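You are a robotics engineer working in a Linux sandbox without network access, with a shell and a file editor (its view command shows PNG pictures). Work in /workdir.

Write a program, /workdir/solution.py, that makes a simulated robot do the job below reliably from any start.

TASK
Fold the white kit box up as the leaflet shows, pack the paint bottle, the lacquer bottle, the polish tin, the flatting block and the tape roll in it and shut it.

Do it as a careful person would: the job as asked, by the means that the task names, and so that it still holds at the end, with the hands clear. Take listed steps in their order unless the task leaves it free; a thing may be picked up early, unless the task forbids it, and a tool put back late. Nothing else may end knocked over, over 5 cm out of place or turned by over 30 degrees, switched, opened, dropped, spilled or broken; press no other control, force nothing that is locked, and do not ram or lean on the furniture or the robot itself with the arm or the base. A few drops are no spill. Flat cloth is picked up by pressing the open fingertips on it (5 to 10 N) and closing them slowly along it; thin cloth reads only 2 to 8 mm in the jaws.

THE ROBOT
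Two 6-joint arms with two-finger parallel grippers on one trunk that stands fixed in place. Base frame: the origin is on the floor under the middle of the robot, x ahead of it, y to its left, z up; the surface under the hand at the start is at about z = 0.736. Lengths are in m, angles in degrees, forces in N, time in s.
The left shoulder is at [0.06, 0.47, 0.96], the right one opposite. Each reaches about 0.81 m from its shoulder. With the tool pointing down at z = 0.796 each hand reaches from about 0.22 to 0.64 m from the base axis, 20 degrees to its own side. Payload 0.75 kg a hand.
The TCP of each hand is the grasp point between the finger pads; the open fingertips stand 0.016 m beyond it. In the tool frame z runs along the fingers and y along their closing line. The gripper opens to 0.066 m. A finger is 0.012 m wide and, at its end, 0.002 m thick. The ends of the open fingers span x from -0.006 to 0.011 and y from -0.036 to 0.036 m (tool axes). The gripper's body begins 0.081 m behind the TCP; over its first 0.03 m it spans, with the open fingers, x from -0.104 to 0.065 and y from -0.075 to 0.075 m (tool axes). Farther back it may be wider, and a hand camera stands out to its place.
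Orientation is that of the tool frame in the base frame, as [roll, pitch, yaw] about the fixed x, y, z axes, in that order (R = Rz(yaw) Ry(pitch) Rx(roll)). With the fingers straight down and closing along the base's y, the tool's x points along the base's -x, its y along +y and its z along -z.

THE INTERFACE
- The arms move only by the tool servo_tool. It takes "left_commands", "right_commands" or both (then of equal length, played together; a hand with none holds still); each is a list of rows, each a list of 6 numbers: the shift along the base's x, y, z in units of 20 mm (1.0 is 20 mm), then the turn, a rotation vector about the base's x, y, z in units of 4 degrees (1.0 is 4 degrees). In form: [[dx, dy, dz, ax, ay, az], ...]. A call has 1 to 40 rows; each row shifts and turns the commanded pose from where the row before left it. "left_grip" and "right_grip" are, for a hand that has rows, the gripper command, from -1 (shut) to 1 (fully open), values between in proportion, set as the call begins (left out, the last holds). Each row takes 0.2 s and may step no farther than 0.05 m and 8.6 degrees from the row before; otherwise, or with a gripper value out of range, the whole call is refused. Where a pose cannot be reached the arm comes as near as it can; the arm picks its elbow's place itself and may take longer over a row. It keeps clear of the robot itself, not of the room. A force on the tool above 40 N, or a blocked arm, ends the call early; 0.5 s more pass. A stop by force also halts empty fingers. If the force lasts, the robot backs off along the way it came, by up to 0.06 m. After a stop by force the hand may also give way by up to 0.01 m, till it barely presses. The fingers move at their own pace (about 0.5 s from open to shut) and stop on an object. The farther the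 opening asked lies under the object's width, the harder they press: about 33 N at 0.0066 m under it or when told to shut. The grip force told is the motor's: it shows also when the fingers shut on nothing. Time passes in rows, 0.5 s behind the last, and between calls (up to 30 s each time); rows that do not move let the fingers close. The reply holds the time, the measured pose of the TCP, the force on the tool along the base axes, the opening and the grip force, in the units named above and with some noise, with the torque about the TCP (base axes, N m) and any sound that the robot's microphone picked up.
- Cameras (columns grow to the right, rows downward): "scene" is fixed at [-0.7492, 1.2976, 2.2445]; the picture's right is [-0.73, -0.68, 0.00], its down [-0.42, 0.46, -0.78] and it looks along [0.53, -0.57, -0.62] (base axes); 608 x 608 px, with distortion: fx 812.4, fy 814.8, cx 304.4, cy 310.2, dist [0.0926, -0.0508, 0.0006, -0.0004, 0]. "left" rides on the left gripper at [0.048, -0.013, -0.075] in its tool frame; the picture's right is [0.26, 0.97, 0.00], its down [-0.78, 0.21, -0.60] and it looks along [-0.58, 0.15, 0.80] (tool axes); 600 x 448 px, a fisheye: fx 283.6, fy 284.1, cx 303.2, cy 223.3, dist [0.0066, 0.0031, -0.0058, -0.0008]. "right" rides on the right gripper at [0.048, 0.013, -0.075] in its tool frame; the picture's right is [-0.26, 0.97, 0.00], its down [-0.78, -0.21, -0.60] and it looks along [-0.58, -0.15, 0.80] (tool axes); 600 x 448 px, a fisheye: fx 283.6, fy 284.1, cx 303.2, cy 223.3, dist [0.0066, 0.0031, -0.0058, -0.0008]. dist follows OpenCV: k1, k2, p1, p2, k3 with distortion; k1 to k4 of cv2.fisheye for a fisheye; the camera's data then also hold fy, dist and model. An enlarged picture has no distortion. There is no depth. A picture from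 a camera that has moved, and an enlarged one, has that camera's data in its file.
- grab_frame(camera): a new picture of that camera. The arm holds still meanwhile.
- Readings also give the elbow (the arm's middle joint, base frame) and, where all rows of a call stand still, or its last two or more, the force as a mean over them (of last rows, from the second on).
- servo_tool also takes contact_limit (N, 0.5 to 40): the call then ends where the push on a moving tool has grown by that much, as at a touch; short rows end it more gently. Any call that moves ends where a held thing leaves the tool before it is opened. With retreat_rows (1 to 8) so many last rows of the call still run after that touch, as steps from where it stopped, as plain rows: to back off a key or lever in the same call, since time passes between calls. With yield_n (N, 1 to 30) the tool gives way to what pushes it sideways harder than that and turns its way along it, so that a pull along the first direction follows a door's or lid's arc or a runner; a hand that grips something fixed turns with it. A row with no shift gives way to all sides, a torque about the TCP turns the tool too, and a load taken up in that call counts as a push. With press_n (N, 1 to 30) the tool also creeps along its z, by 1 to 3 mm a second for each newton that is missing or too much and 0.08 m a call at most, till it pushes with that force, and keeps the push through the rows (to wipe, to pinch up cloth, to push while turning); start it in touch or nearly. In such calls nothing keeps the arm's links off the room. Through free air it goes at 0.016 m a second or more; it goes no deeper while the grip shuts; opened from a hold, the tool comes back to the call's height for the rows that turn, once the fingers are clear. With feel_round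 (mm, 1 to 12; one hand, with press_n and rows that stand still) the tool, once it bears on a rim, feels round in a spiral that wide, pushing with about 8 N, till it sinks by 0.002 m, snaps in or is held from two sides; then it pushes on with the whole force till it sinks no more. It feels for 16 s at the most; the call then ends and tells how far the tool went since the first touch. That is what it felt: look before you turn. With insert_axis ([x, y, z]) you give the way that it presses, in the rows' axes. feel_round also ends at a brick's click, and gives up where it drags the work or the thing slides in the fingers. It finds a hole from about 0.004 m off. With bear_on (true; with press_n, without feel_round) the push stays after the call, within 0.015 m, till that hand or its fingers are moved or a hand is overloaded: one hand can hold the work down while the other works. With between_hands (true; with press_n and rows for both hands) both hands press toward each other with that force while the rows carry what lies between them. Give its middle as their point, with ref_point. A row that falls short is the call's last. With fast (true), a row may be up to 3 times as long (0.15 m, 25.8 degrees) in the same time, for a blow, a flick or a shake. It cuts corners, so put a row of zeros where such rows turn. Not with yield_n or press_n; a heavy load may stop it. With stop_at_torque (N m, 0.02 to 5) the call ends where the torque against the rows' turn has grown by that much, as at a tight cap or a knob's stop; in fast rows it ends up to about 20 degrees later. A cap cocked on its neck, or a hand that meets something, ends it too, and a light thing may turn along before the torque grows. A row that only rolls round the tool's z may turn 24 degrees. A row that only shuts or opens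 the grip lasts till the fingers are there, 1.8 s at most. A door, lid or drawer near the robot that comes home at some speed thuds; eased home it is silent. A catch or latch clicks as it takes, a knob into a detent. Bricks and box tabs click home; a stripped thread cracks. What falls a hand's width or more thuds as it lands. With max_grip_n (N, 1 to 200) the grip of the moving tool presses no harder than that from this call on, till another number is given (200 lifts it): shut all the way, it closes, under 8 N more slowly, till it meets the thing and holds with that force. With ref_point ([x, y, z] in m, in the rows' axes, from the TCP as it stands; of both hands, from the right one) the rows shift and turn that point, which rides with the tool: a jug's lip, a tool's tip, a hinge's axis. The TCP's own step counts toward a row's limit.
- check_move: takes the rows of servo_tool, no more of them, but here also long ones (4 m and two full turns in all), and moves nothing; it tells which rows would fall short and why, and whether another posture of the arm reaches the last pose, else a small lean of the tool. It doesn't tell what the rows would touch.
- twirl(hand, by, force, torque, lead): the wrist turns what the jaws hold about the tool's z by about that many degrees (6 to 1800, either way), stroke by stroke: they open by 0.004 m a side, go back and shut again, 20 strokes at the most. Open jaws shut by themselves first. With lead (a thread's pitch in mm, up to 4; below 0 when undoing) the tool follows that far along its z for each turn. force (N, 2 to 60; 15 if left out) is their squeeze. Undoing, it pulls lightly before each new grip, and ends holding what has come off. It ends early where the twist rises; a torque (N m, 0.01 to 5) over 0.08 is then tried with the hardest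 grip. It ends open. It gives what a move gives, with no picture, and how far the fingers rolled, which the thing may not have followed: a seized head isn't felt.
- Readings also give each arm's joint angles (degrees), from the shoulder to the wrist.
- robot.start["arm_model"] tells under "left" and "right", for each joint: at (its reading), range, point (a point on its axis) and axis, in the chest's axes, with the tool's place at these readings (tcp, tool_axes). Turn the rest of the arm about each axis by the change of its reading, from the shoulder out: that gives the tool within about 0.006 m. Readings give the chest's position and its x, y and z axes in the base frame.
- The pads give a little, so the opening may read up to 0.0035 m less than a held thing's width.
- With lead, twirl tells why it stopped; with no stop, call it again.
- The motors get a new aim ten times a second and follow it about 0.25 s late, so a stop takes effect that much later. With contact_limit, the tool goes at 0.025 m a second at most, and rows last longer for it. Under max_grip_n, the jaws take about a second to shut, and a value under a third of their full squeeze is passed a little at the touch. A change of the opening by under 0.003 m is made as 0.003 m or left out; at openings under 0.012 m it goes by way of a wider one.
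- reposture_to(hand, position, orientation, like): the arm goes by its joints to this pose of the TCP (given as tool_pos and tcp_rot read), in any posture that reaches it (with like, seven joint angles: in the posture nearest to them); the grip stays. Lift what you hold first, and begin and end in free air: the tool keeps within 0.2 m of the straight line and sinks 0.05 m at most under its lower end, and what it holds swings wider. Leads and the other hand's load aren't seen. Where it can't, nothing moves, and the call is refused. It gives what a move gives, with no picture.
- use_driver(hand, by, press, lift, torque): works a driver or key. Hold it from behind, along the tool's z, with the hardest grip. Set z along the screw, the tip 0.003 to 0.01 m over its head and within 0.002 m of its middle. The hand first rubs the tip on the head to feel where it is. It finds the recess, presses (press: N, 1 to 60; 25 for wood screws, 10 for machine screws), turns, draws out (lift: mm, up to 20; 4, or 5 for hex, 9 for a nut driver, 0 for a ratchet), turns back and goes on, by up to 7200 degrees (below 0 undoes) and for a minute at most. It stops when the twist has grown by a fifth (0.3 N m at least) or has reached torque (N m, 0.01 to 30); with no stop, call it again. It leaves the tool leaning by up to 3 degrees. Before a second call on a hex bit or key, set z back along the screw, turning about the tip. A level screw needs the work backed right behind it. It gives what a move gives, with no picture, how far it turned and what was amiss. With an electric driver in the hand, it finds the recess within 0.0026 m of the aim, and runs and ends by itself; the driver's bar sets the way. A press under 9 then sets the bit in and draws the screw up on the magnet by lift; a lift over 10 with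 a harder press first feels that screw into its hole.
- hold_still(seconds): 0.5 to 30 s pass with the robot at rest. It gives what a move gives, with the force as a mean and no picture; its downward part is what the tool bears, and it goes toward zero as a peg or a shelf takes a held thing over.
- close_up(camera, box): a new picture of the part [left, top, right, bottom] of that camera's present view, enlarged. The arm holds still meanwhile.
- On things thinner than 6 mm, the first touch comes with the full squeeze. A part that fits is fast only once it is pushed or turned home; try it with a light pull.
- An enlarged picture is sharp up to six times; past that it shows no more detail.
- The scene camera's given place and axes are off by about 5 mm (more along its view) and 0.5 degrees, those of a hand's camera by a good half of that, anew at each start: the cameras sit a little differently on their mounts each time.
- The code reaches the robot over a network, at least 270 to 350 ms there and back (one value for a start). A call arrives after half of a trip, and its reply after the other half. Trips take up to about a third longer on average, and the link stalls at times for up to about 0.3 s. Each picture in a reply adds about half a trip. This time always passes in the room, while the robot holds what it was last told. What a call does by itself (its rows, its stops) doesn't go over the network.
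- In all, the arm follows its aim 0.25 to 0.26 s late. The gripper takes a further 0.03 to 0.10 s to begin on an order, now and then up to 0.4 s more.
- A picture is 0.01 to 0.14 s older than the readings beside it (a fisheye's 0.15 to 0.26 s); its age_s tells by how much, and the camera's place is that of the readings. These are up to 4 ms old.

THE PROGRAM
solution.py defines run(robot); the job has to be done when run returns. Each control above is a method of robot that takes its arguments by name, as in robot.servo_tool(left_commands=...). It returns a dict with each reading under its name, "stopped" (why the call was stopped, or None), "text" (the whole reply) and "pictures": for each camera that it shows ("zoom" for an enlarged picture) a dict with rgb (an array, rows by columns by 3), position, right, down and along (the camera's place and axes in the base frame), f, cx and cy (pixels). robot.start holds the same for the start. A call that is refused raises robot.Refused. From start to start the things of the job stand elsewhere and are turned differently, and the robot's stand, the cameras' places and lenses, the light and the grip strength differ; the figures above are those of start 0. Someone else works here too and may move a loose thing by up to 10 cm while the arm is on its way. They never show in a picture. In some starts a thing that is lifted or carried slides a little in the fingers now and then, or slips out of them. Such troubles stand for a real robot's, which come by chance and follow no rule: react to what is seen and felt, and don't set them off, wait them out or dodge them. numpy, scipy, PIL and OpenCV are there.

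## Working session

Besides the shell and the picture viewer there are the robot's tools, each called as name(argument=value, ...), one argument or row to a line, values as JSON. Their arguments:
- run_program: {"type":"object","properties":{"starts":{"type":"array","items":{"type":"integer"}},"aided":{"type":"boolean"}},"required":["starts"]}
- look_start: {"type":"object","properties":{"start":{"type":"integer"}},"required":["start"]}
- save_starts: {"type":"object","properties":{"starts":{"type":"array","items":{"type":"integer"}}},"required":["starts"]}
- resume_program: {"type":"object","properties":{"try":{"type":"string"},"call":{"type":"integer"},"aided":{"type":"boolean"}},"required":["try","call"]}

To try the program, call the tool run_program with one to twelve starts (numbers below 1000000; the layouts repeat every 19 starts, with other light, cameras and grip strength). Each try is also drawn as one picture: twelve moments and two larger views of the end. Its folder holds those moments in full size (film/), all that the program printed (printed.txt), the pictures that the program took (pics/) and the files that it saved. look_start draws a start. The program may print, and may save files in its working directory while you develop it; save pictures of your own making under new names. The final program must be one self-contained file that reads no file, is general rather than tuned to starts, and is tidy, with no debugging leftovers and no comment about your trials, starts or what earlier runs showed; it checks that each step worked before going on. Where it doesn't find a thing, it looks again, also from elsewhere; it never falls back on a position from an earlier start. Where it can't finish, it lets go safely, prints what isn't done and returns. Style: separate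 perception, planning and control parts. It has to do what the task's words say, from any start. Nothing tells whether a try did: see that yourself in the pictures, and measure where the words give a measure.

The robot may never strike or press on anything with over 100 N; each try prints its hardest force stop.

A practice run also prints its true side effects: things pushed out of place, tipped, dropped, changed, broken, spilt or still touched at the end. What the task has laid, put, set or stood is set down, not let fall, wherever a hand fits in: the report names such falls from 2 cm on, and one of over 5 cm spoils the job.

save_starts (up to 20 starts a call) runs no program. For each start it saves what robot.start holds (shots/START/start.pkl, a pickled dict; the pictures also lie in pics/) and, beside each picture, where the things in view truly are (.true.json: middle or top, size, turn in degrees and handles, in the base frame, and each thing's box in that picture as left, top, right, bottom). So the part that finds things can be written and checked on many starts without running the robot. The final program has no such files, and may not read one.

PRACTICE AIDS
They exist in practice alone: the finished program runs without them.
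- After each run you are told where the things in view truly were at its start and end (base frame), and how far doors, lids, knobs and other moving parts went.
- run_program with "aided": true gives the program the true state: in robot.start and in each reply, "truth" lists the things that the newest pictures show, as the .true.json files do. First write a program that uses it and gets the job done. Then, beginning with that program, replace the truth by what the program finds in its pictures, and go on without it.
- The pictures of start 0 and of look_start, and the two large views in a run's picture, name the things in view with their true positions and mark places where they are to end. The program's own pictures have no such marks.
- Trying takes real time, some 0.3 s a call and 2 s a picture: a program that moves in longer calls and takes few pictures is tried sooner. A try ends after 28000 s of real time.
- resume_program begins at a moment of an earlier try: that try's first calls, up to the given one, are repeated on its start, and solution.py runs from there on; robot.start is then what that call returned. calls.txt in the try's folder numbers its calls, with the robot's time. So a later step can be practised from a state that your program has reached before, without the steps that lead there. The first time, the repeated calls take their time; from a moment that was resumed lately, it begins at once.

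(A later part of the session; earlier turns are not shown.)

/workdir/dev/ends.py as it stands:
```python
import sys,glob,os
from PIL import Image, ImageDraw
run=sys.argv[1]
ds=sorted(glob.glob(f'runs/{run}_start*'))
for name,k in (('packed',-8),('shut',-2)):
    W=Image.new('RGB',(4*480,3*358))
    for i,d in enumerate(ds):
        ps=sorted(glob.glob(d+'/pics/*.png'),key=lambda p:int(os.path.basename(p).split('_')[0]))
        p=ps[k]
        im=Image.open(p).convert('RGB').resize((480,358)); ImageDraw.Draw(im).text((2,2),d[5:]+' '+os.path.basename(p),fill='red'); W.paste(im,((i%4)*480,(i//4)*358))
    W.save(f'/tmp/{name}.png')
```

View /tmp/packed.png

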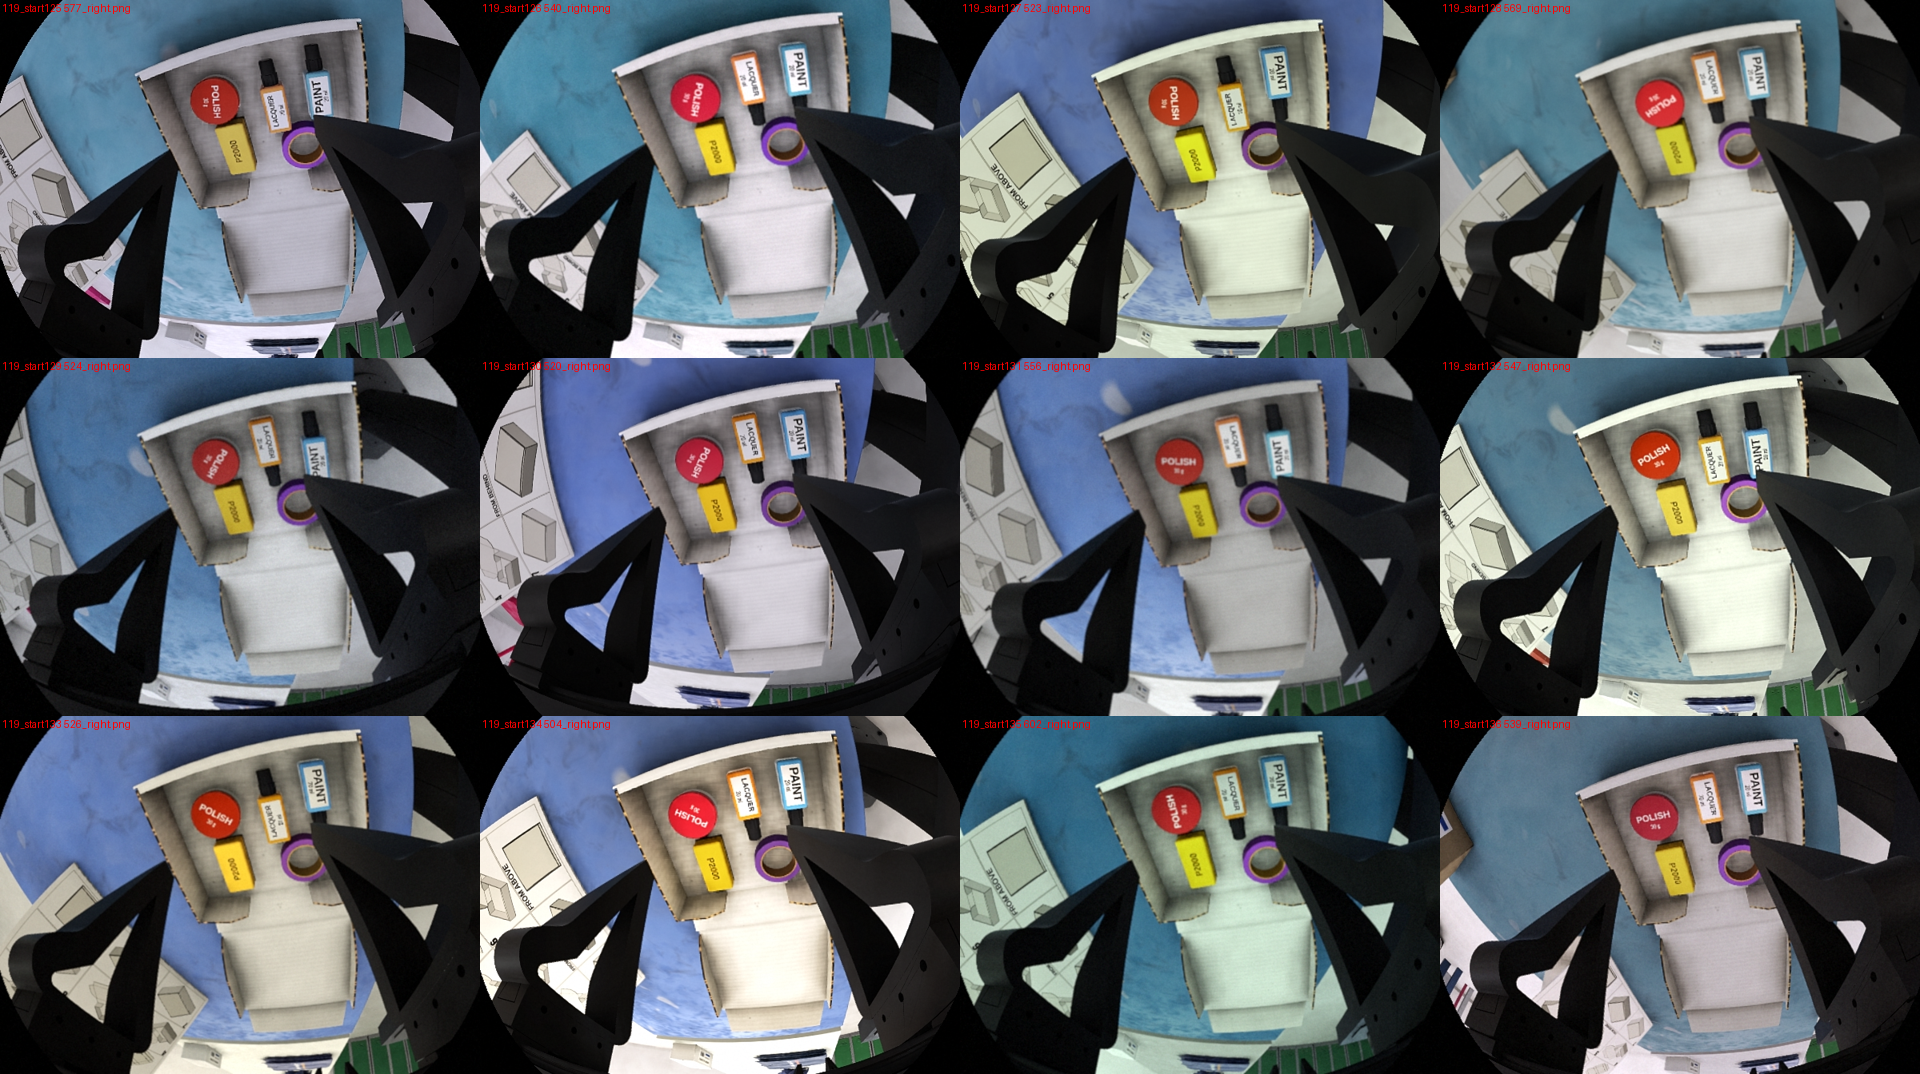

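View /tmp/shut.png

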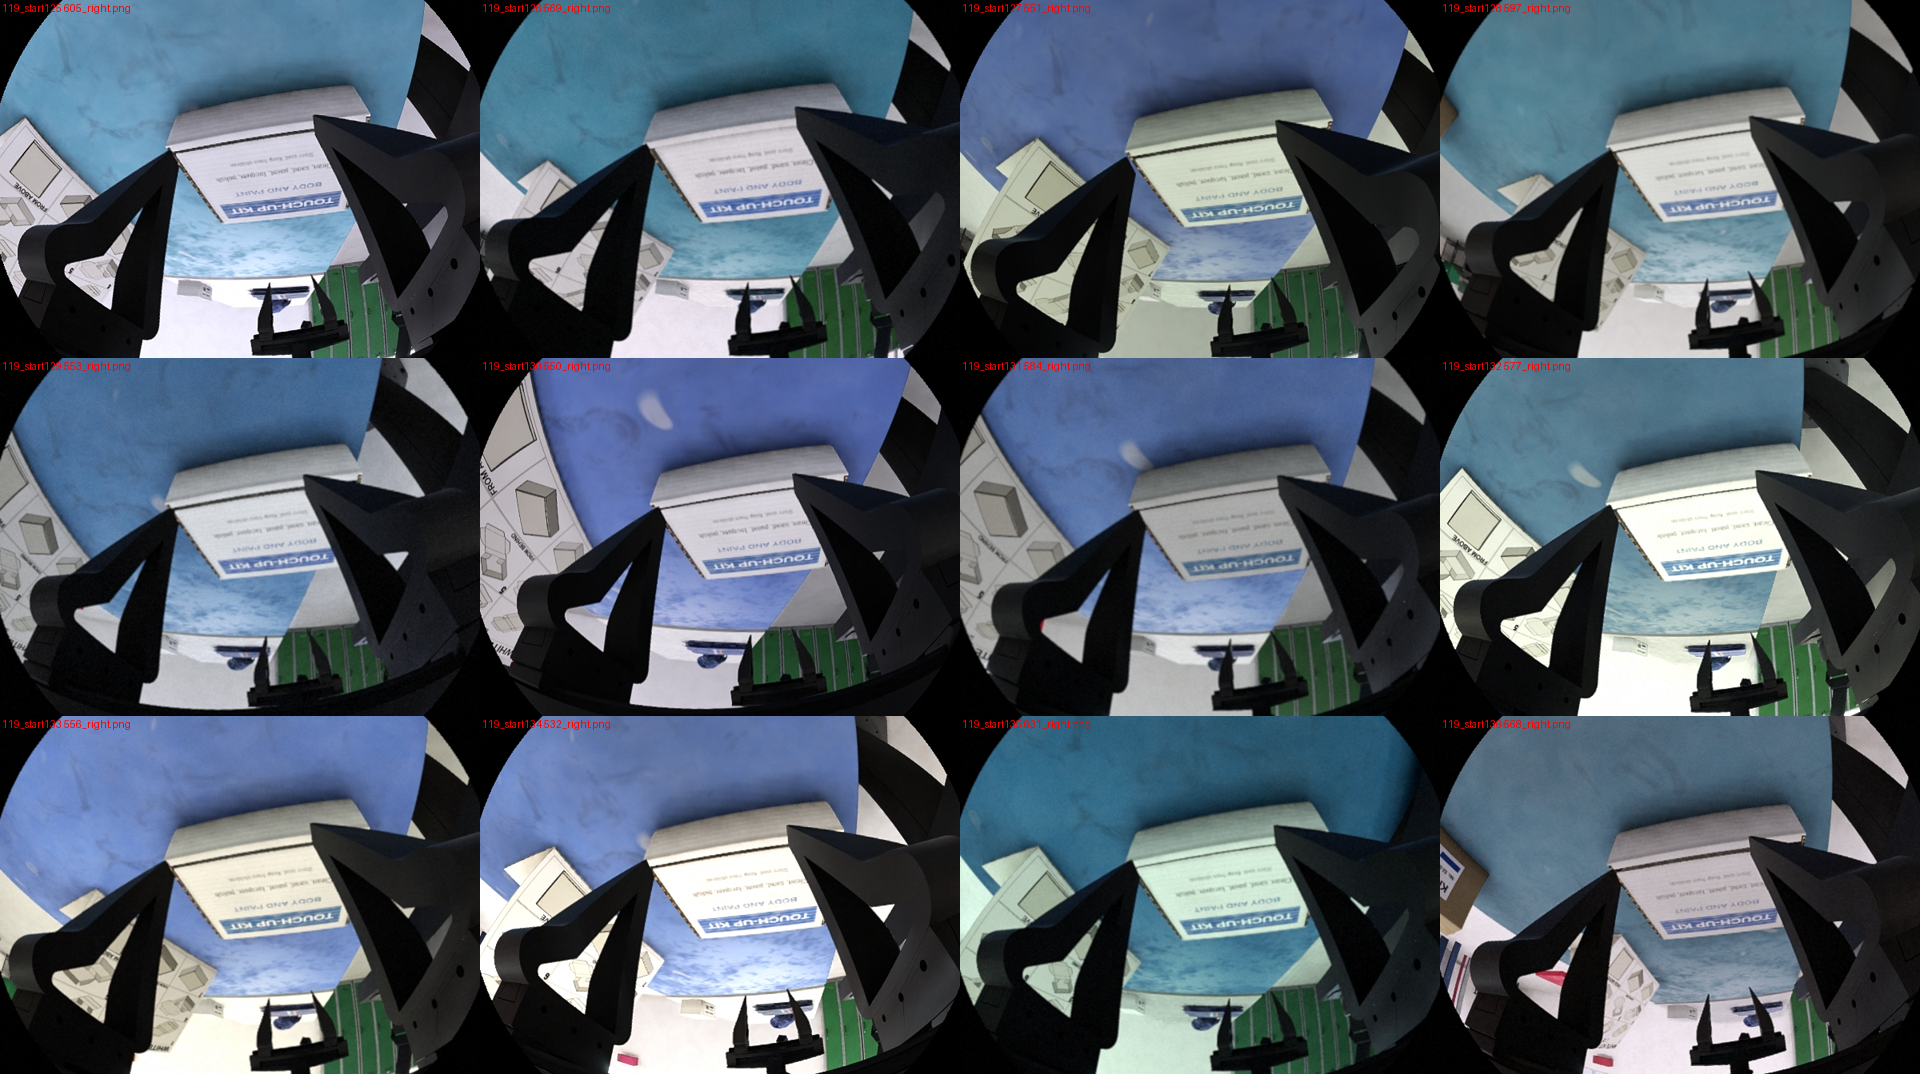

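run_program(
  starts=[137,138,139,140,141,142,143],
)

```text
start 137: the program ran to its end; ended at 1170 s after 520 calls; force stops 0; side effects: none; picture: runs/120_start137/film.png
truly, at the start (base frame, m): white kit box middle [0.369, -0.116, 0.742], turned 11.0 degrees; paint bottle middle [0.317, -0.388, 0.752], turned -111.0 degrees; white kit box inside top [0.368, -0.114, 0.744], turned 11.0 degrees; lacquer bottle middle [0.304, -0.492, 0.752], turned 40.0 degrees; polish tin middle [0.509, -0.397, 0.751], turned -84.0 degrees; flatting block middle [0.405, 0.342, 0.751], turned -79.0 degrees; tape roll middle [0.384, 0.449, 0.75], turned -152.0 degrees; white kit box lid middle [0.328, 0.1, 0.742], turned to 0.0 degrees (shut 90.0, open 0.0); white kit box back wall middle [0.348, -0.005, 0.742], turned to -0.0 degrees (shut 90.0, open 0.0); white kit box right lid wing middle [0.437, 0.124, 0.742], turned to 0.0 degrees (shut 90.0, open 0.0); white kit box right back ear middle [0.468, 0.017, 0.742], turned to 0.0 degrees (shut 90.0, open 0.0); white kit box left lid wing middle [0.217, 0.082, 0.742], turned to 0.0 degrees (shut 90.0, open 0.0); white kit box left back ear middle [0.228, -0.029, 0.742], turned to 0.0 degrees (shut 90.0, open 0.0); white kit box lid flap middle [0.309, 0.201, 0.742], turned to 0.0 degrees (shut 90.0, open 0.0); white kit box right side middle [0.489, -0.093, 0.742], turned to 0.0 degrees (shut 90.0, open 0.0); white kit box front wall middle [0.39, -0.226, 0.742], turned to -0.0 degrees (shut 90.0, open 0.0)
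truly, at the end (base frame, m): white kit box middle [0.406, -0.046, 0.742], turned 0.0 degrees; white kit box wall top middle [0.406, -0.13, 0.794], turned to 85.0 degrees (shut 90.0, open 0.0); white kit box front wall middle [0.406, -0.133, 0.768], turned to 89.5 degrees (shut 90.0, open 0.0); white kit box inner wall middle [0.406, -0.126, 0.769], turned to 94.1 degrees (shut 90.0, open 0.0); white kit box lid middle [0.406, -0.041, 0.793], turned to 90.1 degrees (shut 90.0, open 0.0); white kit box left side middle [0.309, -0.047, 0.768], turned to 89.2 degrees (shut 90.0, open 0.0); white kit box back wall middle [0.405, 0.04, 0.768], turned to 90.0 degrees (shut 90.0, open 0.0); white kit box right side middle [0.502, -0.046, 0.768], turned to 89.2 degrees (shut 90.0, open 0.0); leaflet middle [0.73, -0.123, 0.873], turned -103.0 degrees
truly, parts that move: white kit box lid turns from 90 (shut) to 0 (open) degrees: 0 at the start, -2.2 to 90.1 on the way, 90.1 at the end; white kit box back wall turns from 90 (shut) to 0 (open) degrees: -0 at the start, -0.2 to 90.5 on the way, 90 at the end; white kit box right lid wing turns from 90 (shut) to 0 (open) degrees: 0 at the start, 0 to 158 on the way, 94 at the end; white kit box right back ear turns from 90 (shut) to 0 (open) degrees: 0 at the start, -0.9 to 147.6 on the way, 89.6 at the end; white kit box left lid wing turns from 90 (shut) to 0 (open) degrees: 0 at the start, 0 to 158.1 on the way, 94 at the end; white kit box left back ear turns from 90 (shut) to 0 (open) degrees: 0 at the start, -0.6 to 147.2 on the way, 89.6 at the end; white kit box lid flap turns from 90 (shut) to 0 (open) degrees: 0 at the start, 0 to 96.3 on the way, 90.1 at the end; white kit box right side turns from 90 (shut) to 0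 (open) degrees: 0 at the start, 0 to 141.2 on the way, 89.2 at the end
The box is folded, packed and shut.

start 138: the program ran to its end; ended at 1213 s after 540 calls; force stops 0; side effects: none; picture: runs/120_start138/film.png
truly, at the start (base frame, m): white kit box middle [0.435, -0.19, 0.747], turned -11.0 degrees; paint bottle middle [0.242, -0.477, 0.756], turned 154.0 degrees; white kit box inside top [0.435, -0.189, 0.748], turned -11.0 degrees; lacquer bottle middle [0.476, -0.443, 0.756], turned 23.0 degrees; polish tin middle [0.425, -0.591, 0.755], turned -169.0 degrees; flatting block middle [0.481, 0.206, 0.755], turned 172.0 degrees; tape roll middle [0.366, 0.233, 0.754], turned 41.0 degrees; white kit box left back ear middle [0.338, -0.056, 0.747], turned to 0.0 degrees (shut 90.0, open 0.0); white kit box left lid wing middle [0.37, 0.05, 0.747], turned to 0.0 degrees (shut 90.0, open 0.0); white kit box inner wall middle [0.402, -0.356, 0.747], turned to -0.0 degrees (shut 90.0, open 0.0); white kit box wall top middle [0.407, -0.329, 0.747], turned to -0.0 degrees (shut 90.0, open 0.0); white kit box front wall middle [0.413, -0.3, 0.747], turned to -0.0 degrees (shut 90.0, open 0.0); white kit box left side middle [0.315, -0.166, 0.747], turned to 0.0 degrees (shut 90.0, open 0.0); white kit box left front ear middle [0.293, -0.276, 0.747], turned to -0.0 degrees (shut 90.0, open 0.0); white kit box back wall middle [0.457, -0.08, 0.747], turned to -0.0 degrees (shut 90.0, open 0.0); white kit box lid middle [0.479, 0.025, 0.747], turned to 0.0 degrees (shut 90.0, open 0.0)
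truly, at the end (base frame, m): white kit box wall top middle [0.396, -0.133, 0.798], turned to 86.1 degrees (shut 90.0, open 0.0); white kit box front wall middle [0.396, -0.136, 0.772], turned to 89.4 degrees (shut 90.0, open 0.0); white kit box inner wall middle [0.396, -0.129, 0.773], turned to 93.1 degrees (shut 90.0, open 0.0); white kit box lid flap middle [0.396, -0.124, 0.777], turned to 87.4 degrees (shut 90.0, open 0.0); white kit box lid middle [0.396, -0.042, 0.798], turned to 92.3 degrees (shut 90.0, open 0.0); white kit box left lid wing middle [0.306, -0.045, 0.778], turned to 96.4 degrees (shut 90.0, open 0.0); white kit box left side middle [0.299, -0.049, 0.772], turned to 89.2 degrees (shut 90.0, open 0.0); white kit box back wall middle [0.396, 0.039, 0.772], turned to 87.5 degrees (shut 90.0, open 0.0); white kit box right side middle [0.493, -0.049, 0.772], turned to 89.2 degrees (shut 90.0, open 0.0)
truly, parts that move: white kit box left back ear turns from 90 (shut) to 0 (open) degrees: 0 at the start, -9.9 to 146.5 on the way, 89.5 at the end; white kit box left lid wing turns from 90 (shut) to 0 (open) degrees: 0 at the start, 0 to 162.5 on the way, 96.4 at the end; white kit box inner wall turns from 90 (shut) to 0 (open) degrees: -0 at the start, -0 to 119.5 on the way, 93.1 at the end; white kit box wall top turns from 90 (shut) to 0 (open) degrees: -0 at the start, -0 to 89.7 on the way, 86.1 at the end; white kit box front wall turns from 90 (shut) to 0 (open) degrees: -0 at the start, -0 to 92.1 on the way, 89.4 at the end; white kit box left side turns from 90 (shut) to 0 (open) degrees: 0 at the start, 0 to 144.4 on the way, 89.2 at the end; white kit box left front ear turns from 90 (shut) to 0 (open) degrees: -0 at the start,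 -23.1 to 149.1 on the way, 89.6 at the end; white kit box back wall turns from 90 (shut) to 0 (open) degrees: -0 at the start, -0.2 to 90.5 on the way, 87.5 at the end
The box is folded, packed and shut.

start 139: the program ran to its end; ended at 1157 s after 512 calls; force stops 0; side effects: none; picture: runs/120_start139/film.png
truly, at the start (base frame, m): white kit box middle [0.39, -0.05, 0.732], turned 0.0 degrees; paint bottle middle [0.35, -0.336, 0.742], turned -85.0 degrees; white kit box inside top [0.39, -0.049, 0.734], turned 0.0 degrees; lacquer bottle middle [0.384, -0.455, 0.742], turned -91.0 degrees; polish tin middle [0.49, -0.34, 0.741], turned 131.0 degrees; flatting block middle [0.283, 0.336, 0.741], turned -37.0 degrees; tape roll middle [0.444, 0.369, 0.74], turned 100.0 degrees; white kit box back wall middle [0.39, 0.062, 0.732], turned to -0.0 degrees (shut 90.0, open 0.0); white kit box left back ear middle [0.268, 0.062, 0.732], turned to 0.0 degrees (shut 90.0, open 0.0); white kit box lid middle [0.39, 0.169, 0.732], turned to 0.0 degrees (shut 90.0, open 0.0); white kit box left lid wing middle [0.279, 0.172, 0.732], turned to 0.0 degrees (shut 90.0, open 0.0); white kit box left side middle [0.268, -0.05, 0.732], turned to 0.0 degrees (shut 90.0, open 0.0); white kit box right back ear middle [0.512, 0.061, 0.732], turned to 0.0 degrees (shut 90.0, open 0.0); white kit box right lid wing middle [0.502, 0.172, 0.732], turned to 0.0 degrees (shut 90.0, open 0.0); white kit box lid flap middle [0.39, 0.271, 0.732], turned to 0.0 degrees (shut 90.0, open 0.0); white kit box right side middle [0.512, -0.05, 0.732], turned to 0.0 degrees (shut 90.0, open 0.0)
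truly, at the end (base frame, m): white kit box middle [0.402, -0.051, 0.732], turned -1.0 degrees; white kit box wall top middle [0.401, -0.135, 0.783], turned to 92.5 degrees (shut 90.0, open 0.0); white kit box front wall middle [0.401, -0.138, 0.758], turned to 89.4 degrees (shut 90.0, open 0.0); white kit box inner wall middle [0.401, -0.131, 0.758], turned to 86.7 degrees (shut 90.0, open 0.0); white kit box lid flap middle [0.401, -0.127, 0.763], turned to 87.5 degrees (shut 90.0, open 0.0); white kit box lid middle [0.402, -0.044, 0.784], turned to 92.1 degrees (shut 90.0, open 0.0); white kit box left lid wing middle [0.312, -0.047, 0.764], turned to 94.2 degrees (shut 90.0, open 0.0); white kit box left side middle [0.305, -0.05, 0.758], turned to 89.5 degrees (shut 90.0, open 0.0); white kit box left back ear middle [0.335, 0.033, 0.758], turned to 89.4 degrees (shut 90.0, open 0.0); white kit box back wall middle [0.403, 0.036, 0.758], turned to 87.5 degrees (shut 90.0, open 0.0); white kit box right side middle [0.499, -0.053, 0.758], turned to 89.6 degrees (shut 90.0, open 0.0)
truly, parts that move: white kit box back wall turns from 90 (shut) to 0 (open) degrees: -0 at the start, -0 to 90.5 on the way, 87.5 at the end; white kit box left back ear turns from 90 (shut) to 0 (open) degrees: 0 at the start, -8.3 to 148.5 on the way, 89.4 at the end; white kit box lid turns from 90 (shut) to 0 (open) degrees: 0 at the start, -2.4 to 92.1 on the way, 92.1 at the end; white kit box left lid wing turns from 90 (shut) to 0 (open) degrees: 0 at the start, 0 to 158.9 on the way, 94.2 at the end; white kit box left side turns from 90 (shut) to 0 (open) degrees: 0 at the start, 0 to 143.4 on the way, 89.5 at the end; white kit box right back ear turns from 90 (shut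) to 0 (open) degrees: 0 at the start, -0.8 to 150.4 on the way, 89.4 at the end; white kit box right lid wing turns from 90 (shut) to 0 (open) degrees: 0 at the start, 0 to 159.7 on the way, 94.6 at the end; white kit box lid flap turns from 90 (shut) to 0 (open) degrees: 0 at the start, 0 to 94.7 on the way, 87.5 at the end
The box is folded, packed and shut.

start 140: the program ran to its end; ended at 1189 s after 536 calls; force stops 0; side effects: none; picture: runs/120_start140/film.png
truly, at the start (base frame, m): white kit box middle [0.4, 0.053, 0.75], turned -173.0 degrees; paint bottle middle [0.38, -0.348, 0.76], turned 126.0 degrees; white kit box inside top [0.401, 0.051, 0.752], turned -173.0 degrees; lacquer bottle middle [0.334, -0.531, 0.76], turned -17.0 degrees; polish tin middle [0.258, -0.351, 0.759], turned -64.0 degrees; flatting block middle [0.512, 0.312, 0.759], turned 119.0 degrees; tape roll middle [0.389, 0.318, 0.758], turned 57.0 degrees; white kit box front wall middle [0.387, 0.165, 0.75], turned to -0.0 degrees (shut 90.0, open 0.0); white kit box right side middle [0.279, 0.038, 0.75], turned to 0.0 degrees (shut 90.0, open 0.0); white kit box right front ear middle [0.266, 0.15, 0.75], turned to -0.0 degrees (shut 90.0, open 0.0); white kit box wall top middle [0.383, 0.193, 0.75], turned to -0.0 degrees (shut 90.0, open 0.0); white kit box inner wall middle [0.38, 0.221, 0.75], turned to -0.0 degrees (shut 90.0, open 0.0); white kit box back wall middle [0.414, -0.058, 0.75], turned to -0.0 degrees (shut 90.0, open 0.0); white kit box right back ear middle [0.293, -0.073, 0.75], turned to 0.0 degrees (shut 90.0, open 0.0); white kit box left side middle [0.522, 0.068, 0.75], turned to 0.0 degrees (shut 90.0, open 0.0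); white kit box left front ear middle [0.508, 0.18, 0.75], turned to -0.0 degrees (shut 90.0, open 0.0)
truly, at the end (base frame, m): white kit box middle [0.403, 0.049, 0.75], turned 179.0 degrees; white kit box wall top middle [0.405, 0.132, 0.801], turned to 93.2 degrees (shut 90.0, open 0.0); white kit box front wall middle [0.405, 0.136, 0.776], turned to 89.5 degrees (shut 90.0, open 0.0); white kit box lid flap middle [0.405, 0.124, 0.781], turned to 87.5 degrees (shut 90.0, open 0.0); white kit box lid middle [0.403, 0.042, 0.802], turned to 92.1 degrees (shut 90.0, open 0.0); white kit box right side middle [0.307, 0.051, 0.776], turned to 89.6 degrees (shut 90.0, open 0.0); white kit box back wall middle [0.402, -0.039, 0.776], turned to 87.5 degrees (shut 90.0, open 0.0); white kit box left lid wing middle [0.493, 0.043, 0.782], turned to 95.9 degrees (shut 90.0, open 0.0); white kit box left side middle [0.5, 0.047, 0.776], turned to 89.6 degrees (shut 90.0, open 0.0)
truly, parts that move: white kit box front wall turns from 90 (shut) to 0 (open) degrees: -0 at the start, -0 to 91.3 on the way, 89.5 at the end; white kit box right side turns from 90 (shut) to 0 (open) degrees: 0 at the start, 0 to 142.7 on the way, 89.6 at the end; white kit box right front ear turns from 90 (shut) to 0 (open) degrees: -0 at the start, -18.4 to 150.6 on the way, 89.6 at the end; white kit box wall top turns from 90 (shut) to 0 (open) degrees: -0 at the start, -0 to 97.2 on the way, 93.2 at the end; white kit box inner wall turns from 90 (shut) to 0 (open) degrees: -0 at the start, -0 to 99.5 on the way, 86 at the end; white kit box back wall turns from 90 (shut) to 0 (open) degrees: -0 at the start, -0.2 to 90.5 on the way, 87.5 at the end; white kit box right back ear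 turns from 90 (shut) to 0 (open) degrees: 0 at the start, -6.9 to 147.9 on the way, 89.4 at the end; white kit box left side turns from 90 (shut) to 0 (open) degrees: 0 at the start, 0 to 141.6 on the way, 89.6 at the end
The box is folded, packed and shut.

start 141: the program ran to its end; ended at 1158 s after 511 calls; force stops 0; side effects: none; picture: runs/120_start141/film.png
truly, at the start (base frame, m): white kit box middle [0.443, 0.04, 0.748], turned 179.0 degrees; paint bottle middle [0.252, -0.272, 0.758], turned 13.0 degrees; white kit box inside top [0.443, 0.039, 0.75], turned 179.0 degrees; lacquer bottle middle [0.508, -0.37, 0.758], turned 93.0 degrees; polish tin middle [0.321, -0.366, 0.757], turned 127.0 degrees; flatting block middle [0.358, 0.351, 0.757], turned -30.0 degrees; tape roll middle [0.528, 0.355, 0.756], turned -81.0 degrees; white kit box right front ear middle [0.323, 0.155, 0.748], turned to -0.0 degrees (shut 90.0, open 0.0); white kit box right side middle [0.321, 0.043, 0.748], turned to 0.0 degrees (shut 90.0, open 0.0); white kit box front wall middle [0.445, 0.153, 0.748], turned to -0.0 degrees (shut 90.0, open 0.0); white kit box wall top middle [0.446, 0.181, 0.748], turned to -0.0 degrees (shut 90.0, open 0.0); white kit box right lid wing middle [0.327, -0.18, 0.748], turned to 0.0 degrees (shut 90.0, open 0.0); white kit box inner wall middle [0.446, 0.21, 0.748], turned to -0.0 degrees (shut 90.0, open 0.0); white kit box right back ear middle [0.319, -0.069, 0.748], turned to 0.0 degrees (shut 90.0, open 0.0); white kit box lid middle [0.438, -0.179, 0.748], turned to 0.0 degrees (shut 90.0, open 0.0); white kit box back wall middle [0.441, -0.072, 0.748], turned to -0.0 degrees (shut 90.0, open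 0.0)
truly, at the end (base frame, m): white kit box wall top middle [0.399, 0.131, 0.8], turned to 87.6 degrees (shut 90.0, open 0.0); white kit box front wall middle [0.399, 0.134, 0.774], turned to 89.4 degrees (shut 90.0, open 0.0); white kit box inner wall middle [0.399, 0.127, 0.775], turned to 91.6 degrees (shut 90.0, open 0.0); white kit box lid flap middle [0.399, 0.123, 0.777], turned to 87.0 degrees (shut 90.0, open 0.0); white kit box lid middle [0.399, 0.04, 0.799], turned to 92.7 degrees (shut 90.0, open 0.0); white kit box right side middle [0.302, 0.047, 0.774], turned to 89.3 degrees (shut 90.0, open 0.0); white kit box back wall middle [0.399, -0.04, 0.774], turned to 87.6 degrees (shut 90.0, open 0.0); white kit box left side middle [0.496, 0.047, 0.774], turned to 89.3 degrees (shut 90.0, open 0.0)
truly, parts that move: white kit box right front ear turns from 90 (shut) to 0 (open) degrees: -0 at the start, -20.3 to 150.5 on the way, 89.6 at the end; white kit box right side turns from 90 (shut) to 0 (open) degrees: 0 at the start, 0 to 143.4 on the way, 89.3 at the end; white kit box front wall turns from 90 (shut) to 0 (open) degrees: -0 at the start, -0 to 92.2 on the way, 89.4 at the end; white kit box wall top turns from 90 (shut) to 0 (open) degrees: -0 at the start, -0 to 89.6 on the way, 87.6 at the end; white kit box right lid wing turns from 90 (shut) to 0 (open) degrees: 0 at the start, 0 to 160.9 on the way, 95.4 at the end; white kit box inner wall turns from 90 (shut) to 0 (open) degrees: -0 at the start, -0 to 110.3 on the way, 91.6 at the end; white kit box right back ear turns from 90 (shut) to 0 (open) degrees: 0 at the start, -8.1 to 148.4 on the way, 89.5 at the end; white kit box lid turns from 90 (shut) to 0 (open) degrees: 0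 at the start, -2.1 to 92.7 on the way, 92.7 at the end
The box is folded, packed and shut.

start 142: the program ran to its end; ended at 1223 s after 551 calls; force stops 1, the hardest at 40 N; side effects: none; picture: runs/120_start142/film.png
truly, at the start (base frame, m): white kit box middle [0.471, -0.101, 0.735], turned -6.0 degrees; paint bottle middle [0.33, -0.36, 0.744], turned 138.0 degrees; white kit box inside top [0.471, -0.099, 0.736], turned -6.0 degrees; lacquer bottle middle [0.589, -0.413, 0.744], turned 154.0 degrees; polish tin middle [0.418, -0.401, 0.743], turned -78.0 degrees; tape roll middle [0.466, 0.332, 0.742], turned 148.0 degrees; white kit box left front ear middle [0.338, -0.2, 0.735], turned to -0.0 degrees (shut 90.0, open 0.0); white kit box wall top middle [0.457, -0.241, 0.735], turned to -0.0 degrees (shut 90.0, open 0.0); white kit box front wall middle [0.46, -0.213, 0.735], turned to -0.0 degrees (shut 90.0, open 0.0); white kit box inner wall middle [0.454, -0.27, 0.735], turned to -0.0 degrees (shut 90.0, open 0.0); white kit box left side middle [0.35, -0.088, 0.735], turned to 0.0 degrees (shut 90.0, open 0.0); white kit box left back ear middle [0.361, 0.023, 0.735], turned to 0.0 degrees (shut 90.0, open 0.0); white kit box left lid wing middle [0.383, 0.132, 0.735], turned to 0.0 degrees (shut 90.0, open 0.0); white kit box right front ear middle [0.581, -0.225, 0.735], turned to -0.0 degrees (shut 90.0, open 0.0); white kit box right side middle [0.593, -0.113, 0.735], turned to 0.0 degrees (shut 90.0, open 0.0); white kit box back wall middle [0.483, 0.011, 0.735], turned to -0.0 degrees (shut 90.0, open 0.0)
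truly, at the end (base frame, m): white kit box middle [0.404, -0.046, 0.735], turned -1.0 degrees; white kit box wall top middle [0.403, -0.13, 0.786], turned to 89.9 degrees (shut 90.0, open 0.0); white kit box front wall middle [0.403, -0.133, 0.761], turned to 89.4 degrees (shut 90.0, open 0.0); white kit box inner wall middle [0.403, -0.126, 0.761], turned to 89.3 degrees (shut 90.0, open 0.0); white kit box lid flap middle [0.403, -0.122, 0.764], turned to 87.1 degrees (shut 90.0, open 0.0); white kit box lid middle [0.404, -0.039, 0.786], turned to 92.6 degrees (shut 90.0, open 0.0); white kit box left lid wing middle [0.314, -0.042, 0.766], turned to 94.8 degrees (shut 90.0, open 0.0); white kit box left side middle [0.307, -0.045, 0.761], turned to 89.3 degrees (shut 90.0, open 0.0); white kit box back wall middle [0.405, 0.041, 0.761], turned to 87.6 degrees (shut 90.0, open 0.0); white kit box right side middle [0.501, -0.047, 0.761], turned to 89.5 degrees (shut 90.0, open 0.0)
truly, parts that move: white kit box left front ear turns from 90 (shut) to 0 (open) degrees: -0 at the start, -22.7 to 151.6 on the way, 89.6 at the end; white kit box wall top turns from 90 (shut) to 0 (open) degrees: -0 at the start, -0 to 93.4 on the way, 89.9 at the end; white kit box front wall turns from 90 (shut) to 0 (open) degrees: -0 at the start, -0 to 92.1 on the way, 89.4 at the end; white kit box inner wall turns from 90 (shut) to 0 (open) degrees: -0 at the start, -0 to 121.5 on the way, 89.3 at the end; white kit box left side turns from 90 (shut) to 0 (open) degrees: 0 at the start, 0 to 144.3 on the way, 89.3 at the end; white kit box left back ear turns from 90 (shut) to 0 (open) degrees: 0 at the start, -22.7 to 150 on the way, 89.5 at the end; white kit box left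 lid wing turns from 90 (shut) to 0 (open) degrees: 0 at the start, 0 to 159.7 on the way, 94.8 at the end; white kit box right front ear turns from 90 (shut) to 0 (open) degrees: -0 at the start, -13.5 to 148.5 on the way, 89.6 at the end
make room: stopped in row 5 (left hand): the held thing left the tool; the commanded pose is now the measured one
The box is folded, packed and shut.

start 143: the program ran to its end; ended at 1217 s after 509 calls; force stops 0; side effects: none; picture: runs/120_start143/film.png
truly, at the start (base frame, m): white kit box middle [0.356, -0.071, 0.75], turned -3.0 degrees; paint bottle middle [0.385, -0.389, 0.759], turned -23.0 degrees; white kit box inside top [0.356, -0.069, 0.751], turned -3.0 degrees; lacquer bottle middle [0.548, -0.428, 0.759], turned 76.0 degrees; polish tin middle [0.374, -0.474, 0.758], turned -59.0 degrees; flatting block middle [0.376, 0.354, 0.758], turned -115.0 degrees; tape roll middle [0.537, 0.278, 0.757], turned -12.0 degrees; white kit box back wall middle [0.361, 0.042, 0.75], turned to -0.0 degrees (shut 90.0, open 0.0); white kit box lid middle [0.367, 0.148, 0.75], turned to 0.0 degrees (shut 90.0, open 0.0); white kit box left back ear middle [0.24, 0.047, 0.75], turned to 0.0 degrees (shut 90.0, open 0.0); white kit box right back ear middle [0.483, 0.035, 0.75], turned to 0.0 degrees (shut 90.0, open 0.0); white kit box inner wall middle [0.347, -0.24, 0.75], turned to -0.0 degrees (shut 90.0, open 0.0); white kit box wall top middle [0.348, -0.212, 0.75], turned to -0.0 degrees (shut 90.0, open 0.0); white kit box left lid wing middle [0.255, 0.157, 0.75], turned to 0.0 degrees (shut 90.0, open 0.0); white kit box front wall middle [0.35, -0.183, 0.75], turned to -0.0 degrees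 (shut 90.0, open 0.0); white kit box left side middle [0.234, -0.064, 0.75], turned to 0.0 degrees (shut 90.0, open 0.0)
truly, at the end (base frame, m): white kit box middle [0.417, -0.046, 0.75], turned 1.0 degrees; white kit box wall top middle [0.418, -0.129, 0.801], turned to 89.7 degrees (shut 90.0, open 0.0); white kit box front wall middle [0.418, -0.133, 0.775], turned to 89.4 degrees (shut 90.0, open 0.0); white kit box inner wall middle [0.418, -0.126, 0.776], turned to 89.5 degrees (shut 90.0, open 0.0); white kit box lid flap middle [0.418, -0.121, 0.78], turned to 87.4 degrees (shut 90.0, open 0.0); white kit box right front ear middle [0.486, -0.129, 0.776], turned to 89.6 degrees (shut 90.0, open 0.0); white kit box left side middle [0.32, -0.047, 0.775], turned to 89.2 degrees (shut 90.0, open 0.0); white kit box lid middle [0.417, -0.039, 0.801], turned to 92.3 degrees (shut 90.0, open 0.0); white kit box back wall middle [0.416, 0.042, 0.775], turned to 87.5 degrees (shut 90.0, open 0.0); white kit box right lid wing middle [0.508, -0.041, 0.781], turned to 94.4 degrees (shut 90.0, open 0.0); white kit box right side middle [0.514, -0.045, 0.775], turned to 89.2 degrees (shut 90.0, open 0.0)
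truly, parts that move: white kit box back wall turns from 90 (shut) to 0 (open) degrees: -0 at the start, -0.1 to 90.5 on the way, 87.5 at the end; white kit box lid turns from 90 (shut) to 0 (open) degrees: 0 at the start, 0 to 92.3 on the way, 92.3 at the end; white kit box left back ear turns from 90 (shut) to 0 (open) degrees: 0 at the start, -8.5 to 146.8 on the way, 89.4 at the end; white kit box right back ear turns from 90 (shut) to 0 (open) degrees: 0 at the start, -0.8 to 149.3 on the way, 89.4 at the end; white kit box inner wall turns from 90 (shut) to 0 (open) degrees: -0 at the start, -0 to 110.1 on the way, 89.5 at the end; white kit box wall top turns from 90 (shut) to 0 (open) degrees: -0 at the start, -0 to 97.1 on the way, 89.7 at the end; white kit box left lid wing turns from 90 (shut) to 0 (open) degrees: 0 at the start, 0 to 151.6 on the way, 89.9 at the end; white kit box front wall turns from 90 (shut) to 0 (open) degrees: -0 at the start, -0 to 91.4 on the way, 89.4 at the end
The box is folded, packed and shut.
```

```bash
cd /workdir; python3 dev/ends.py 120; md5sum solution.py old/final_119.py runs/120_start142/solution.py runs/119_start125/solution.py; ls runs/120_start142 runs/120_start142/film; for r in 119_start126 119_start128 119_start133 120_start142; do echo $r; grep -v -E "^[0-9]+ [0-9.]+ s (servo_tool|grab_frame|hold_still|close_up)$" runs/$r/calls.txt | cut -c1-160 | head -5; done
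```

```text
7a43dd1ddcb41522e02a635da5407d0c  solution.py
7a43dd1ddcb41522e02a635da5407d0c  old/final_119.py
7a43dd1ddcb41522e02a635da5407d0c  runs/120_start142/solution.py
7a43dd1ddcb41522e02a635da5407d0c  runs/119_start125/solution.py
runs/120_start142:
calls.txt
film
film.png
pics
printed.txt
solution.py

runs/120_start142/film:
00_0s.png
01_39s.png
02_69s.png
03_152s.png
04_219s.png
05_270s.png
06_399s.png
07_507s.png
08_697s.png
09_958s.png
10_1063s.png
11_1223s.png
119_start126
119_start128
119_start133
120_start142
```

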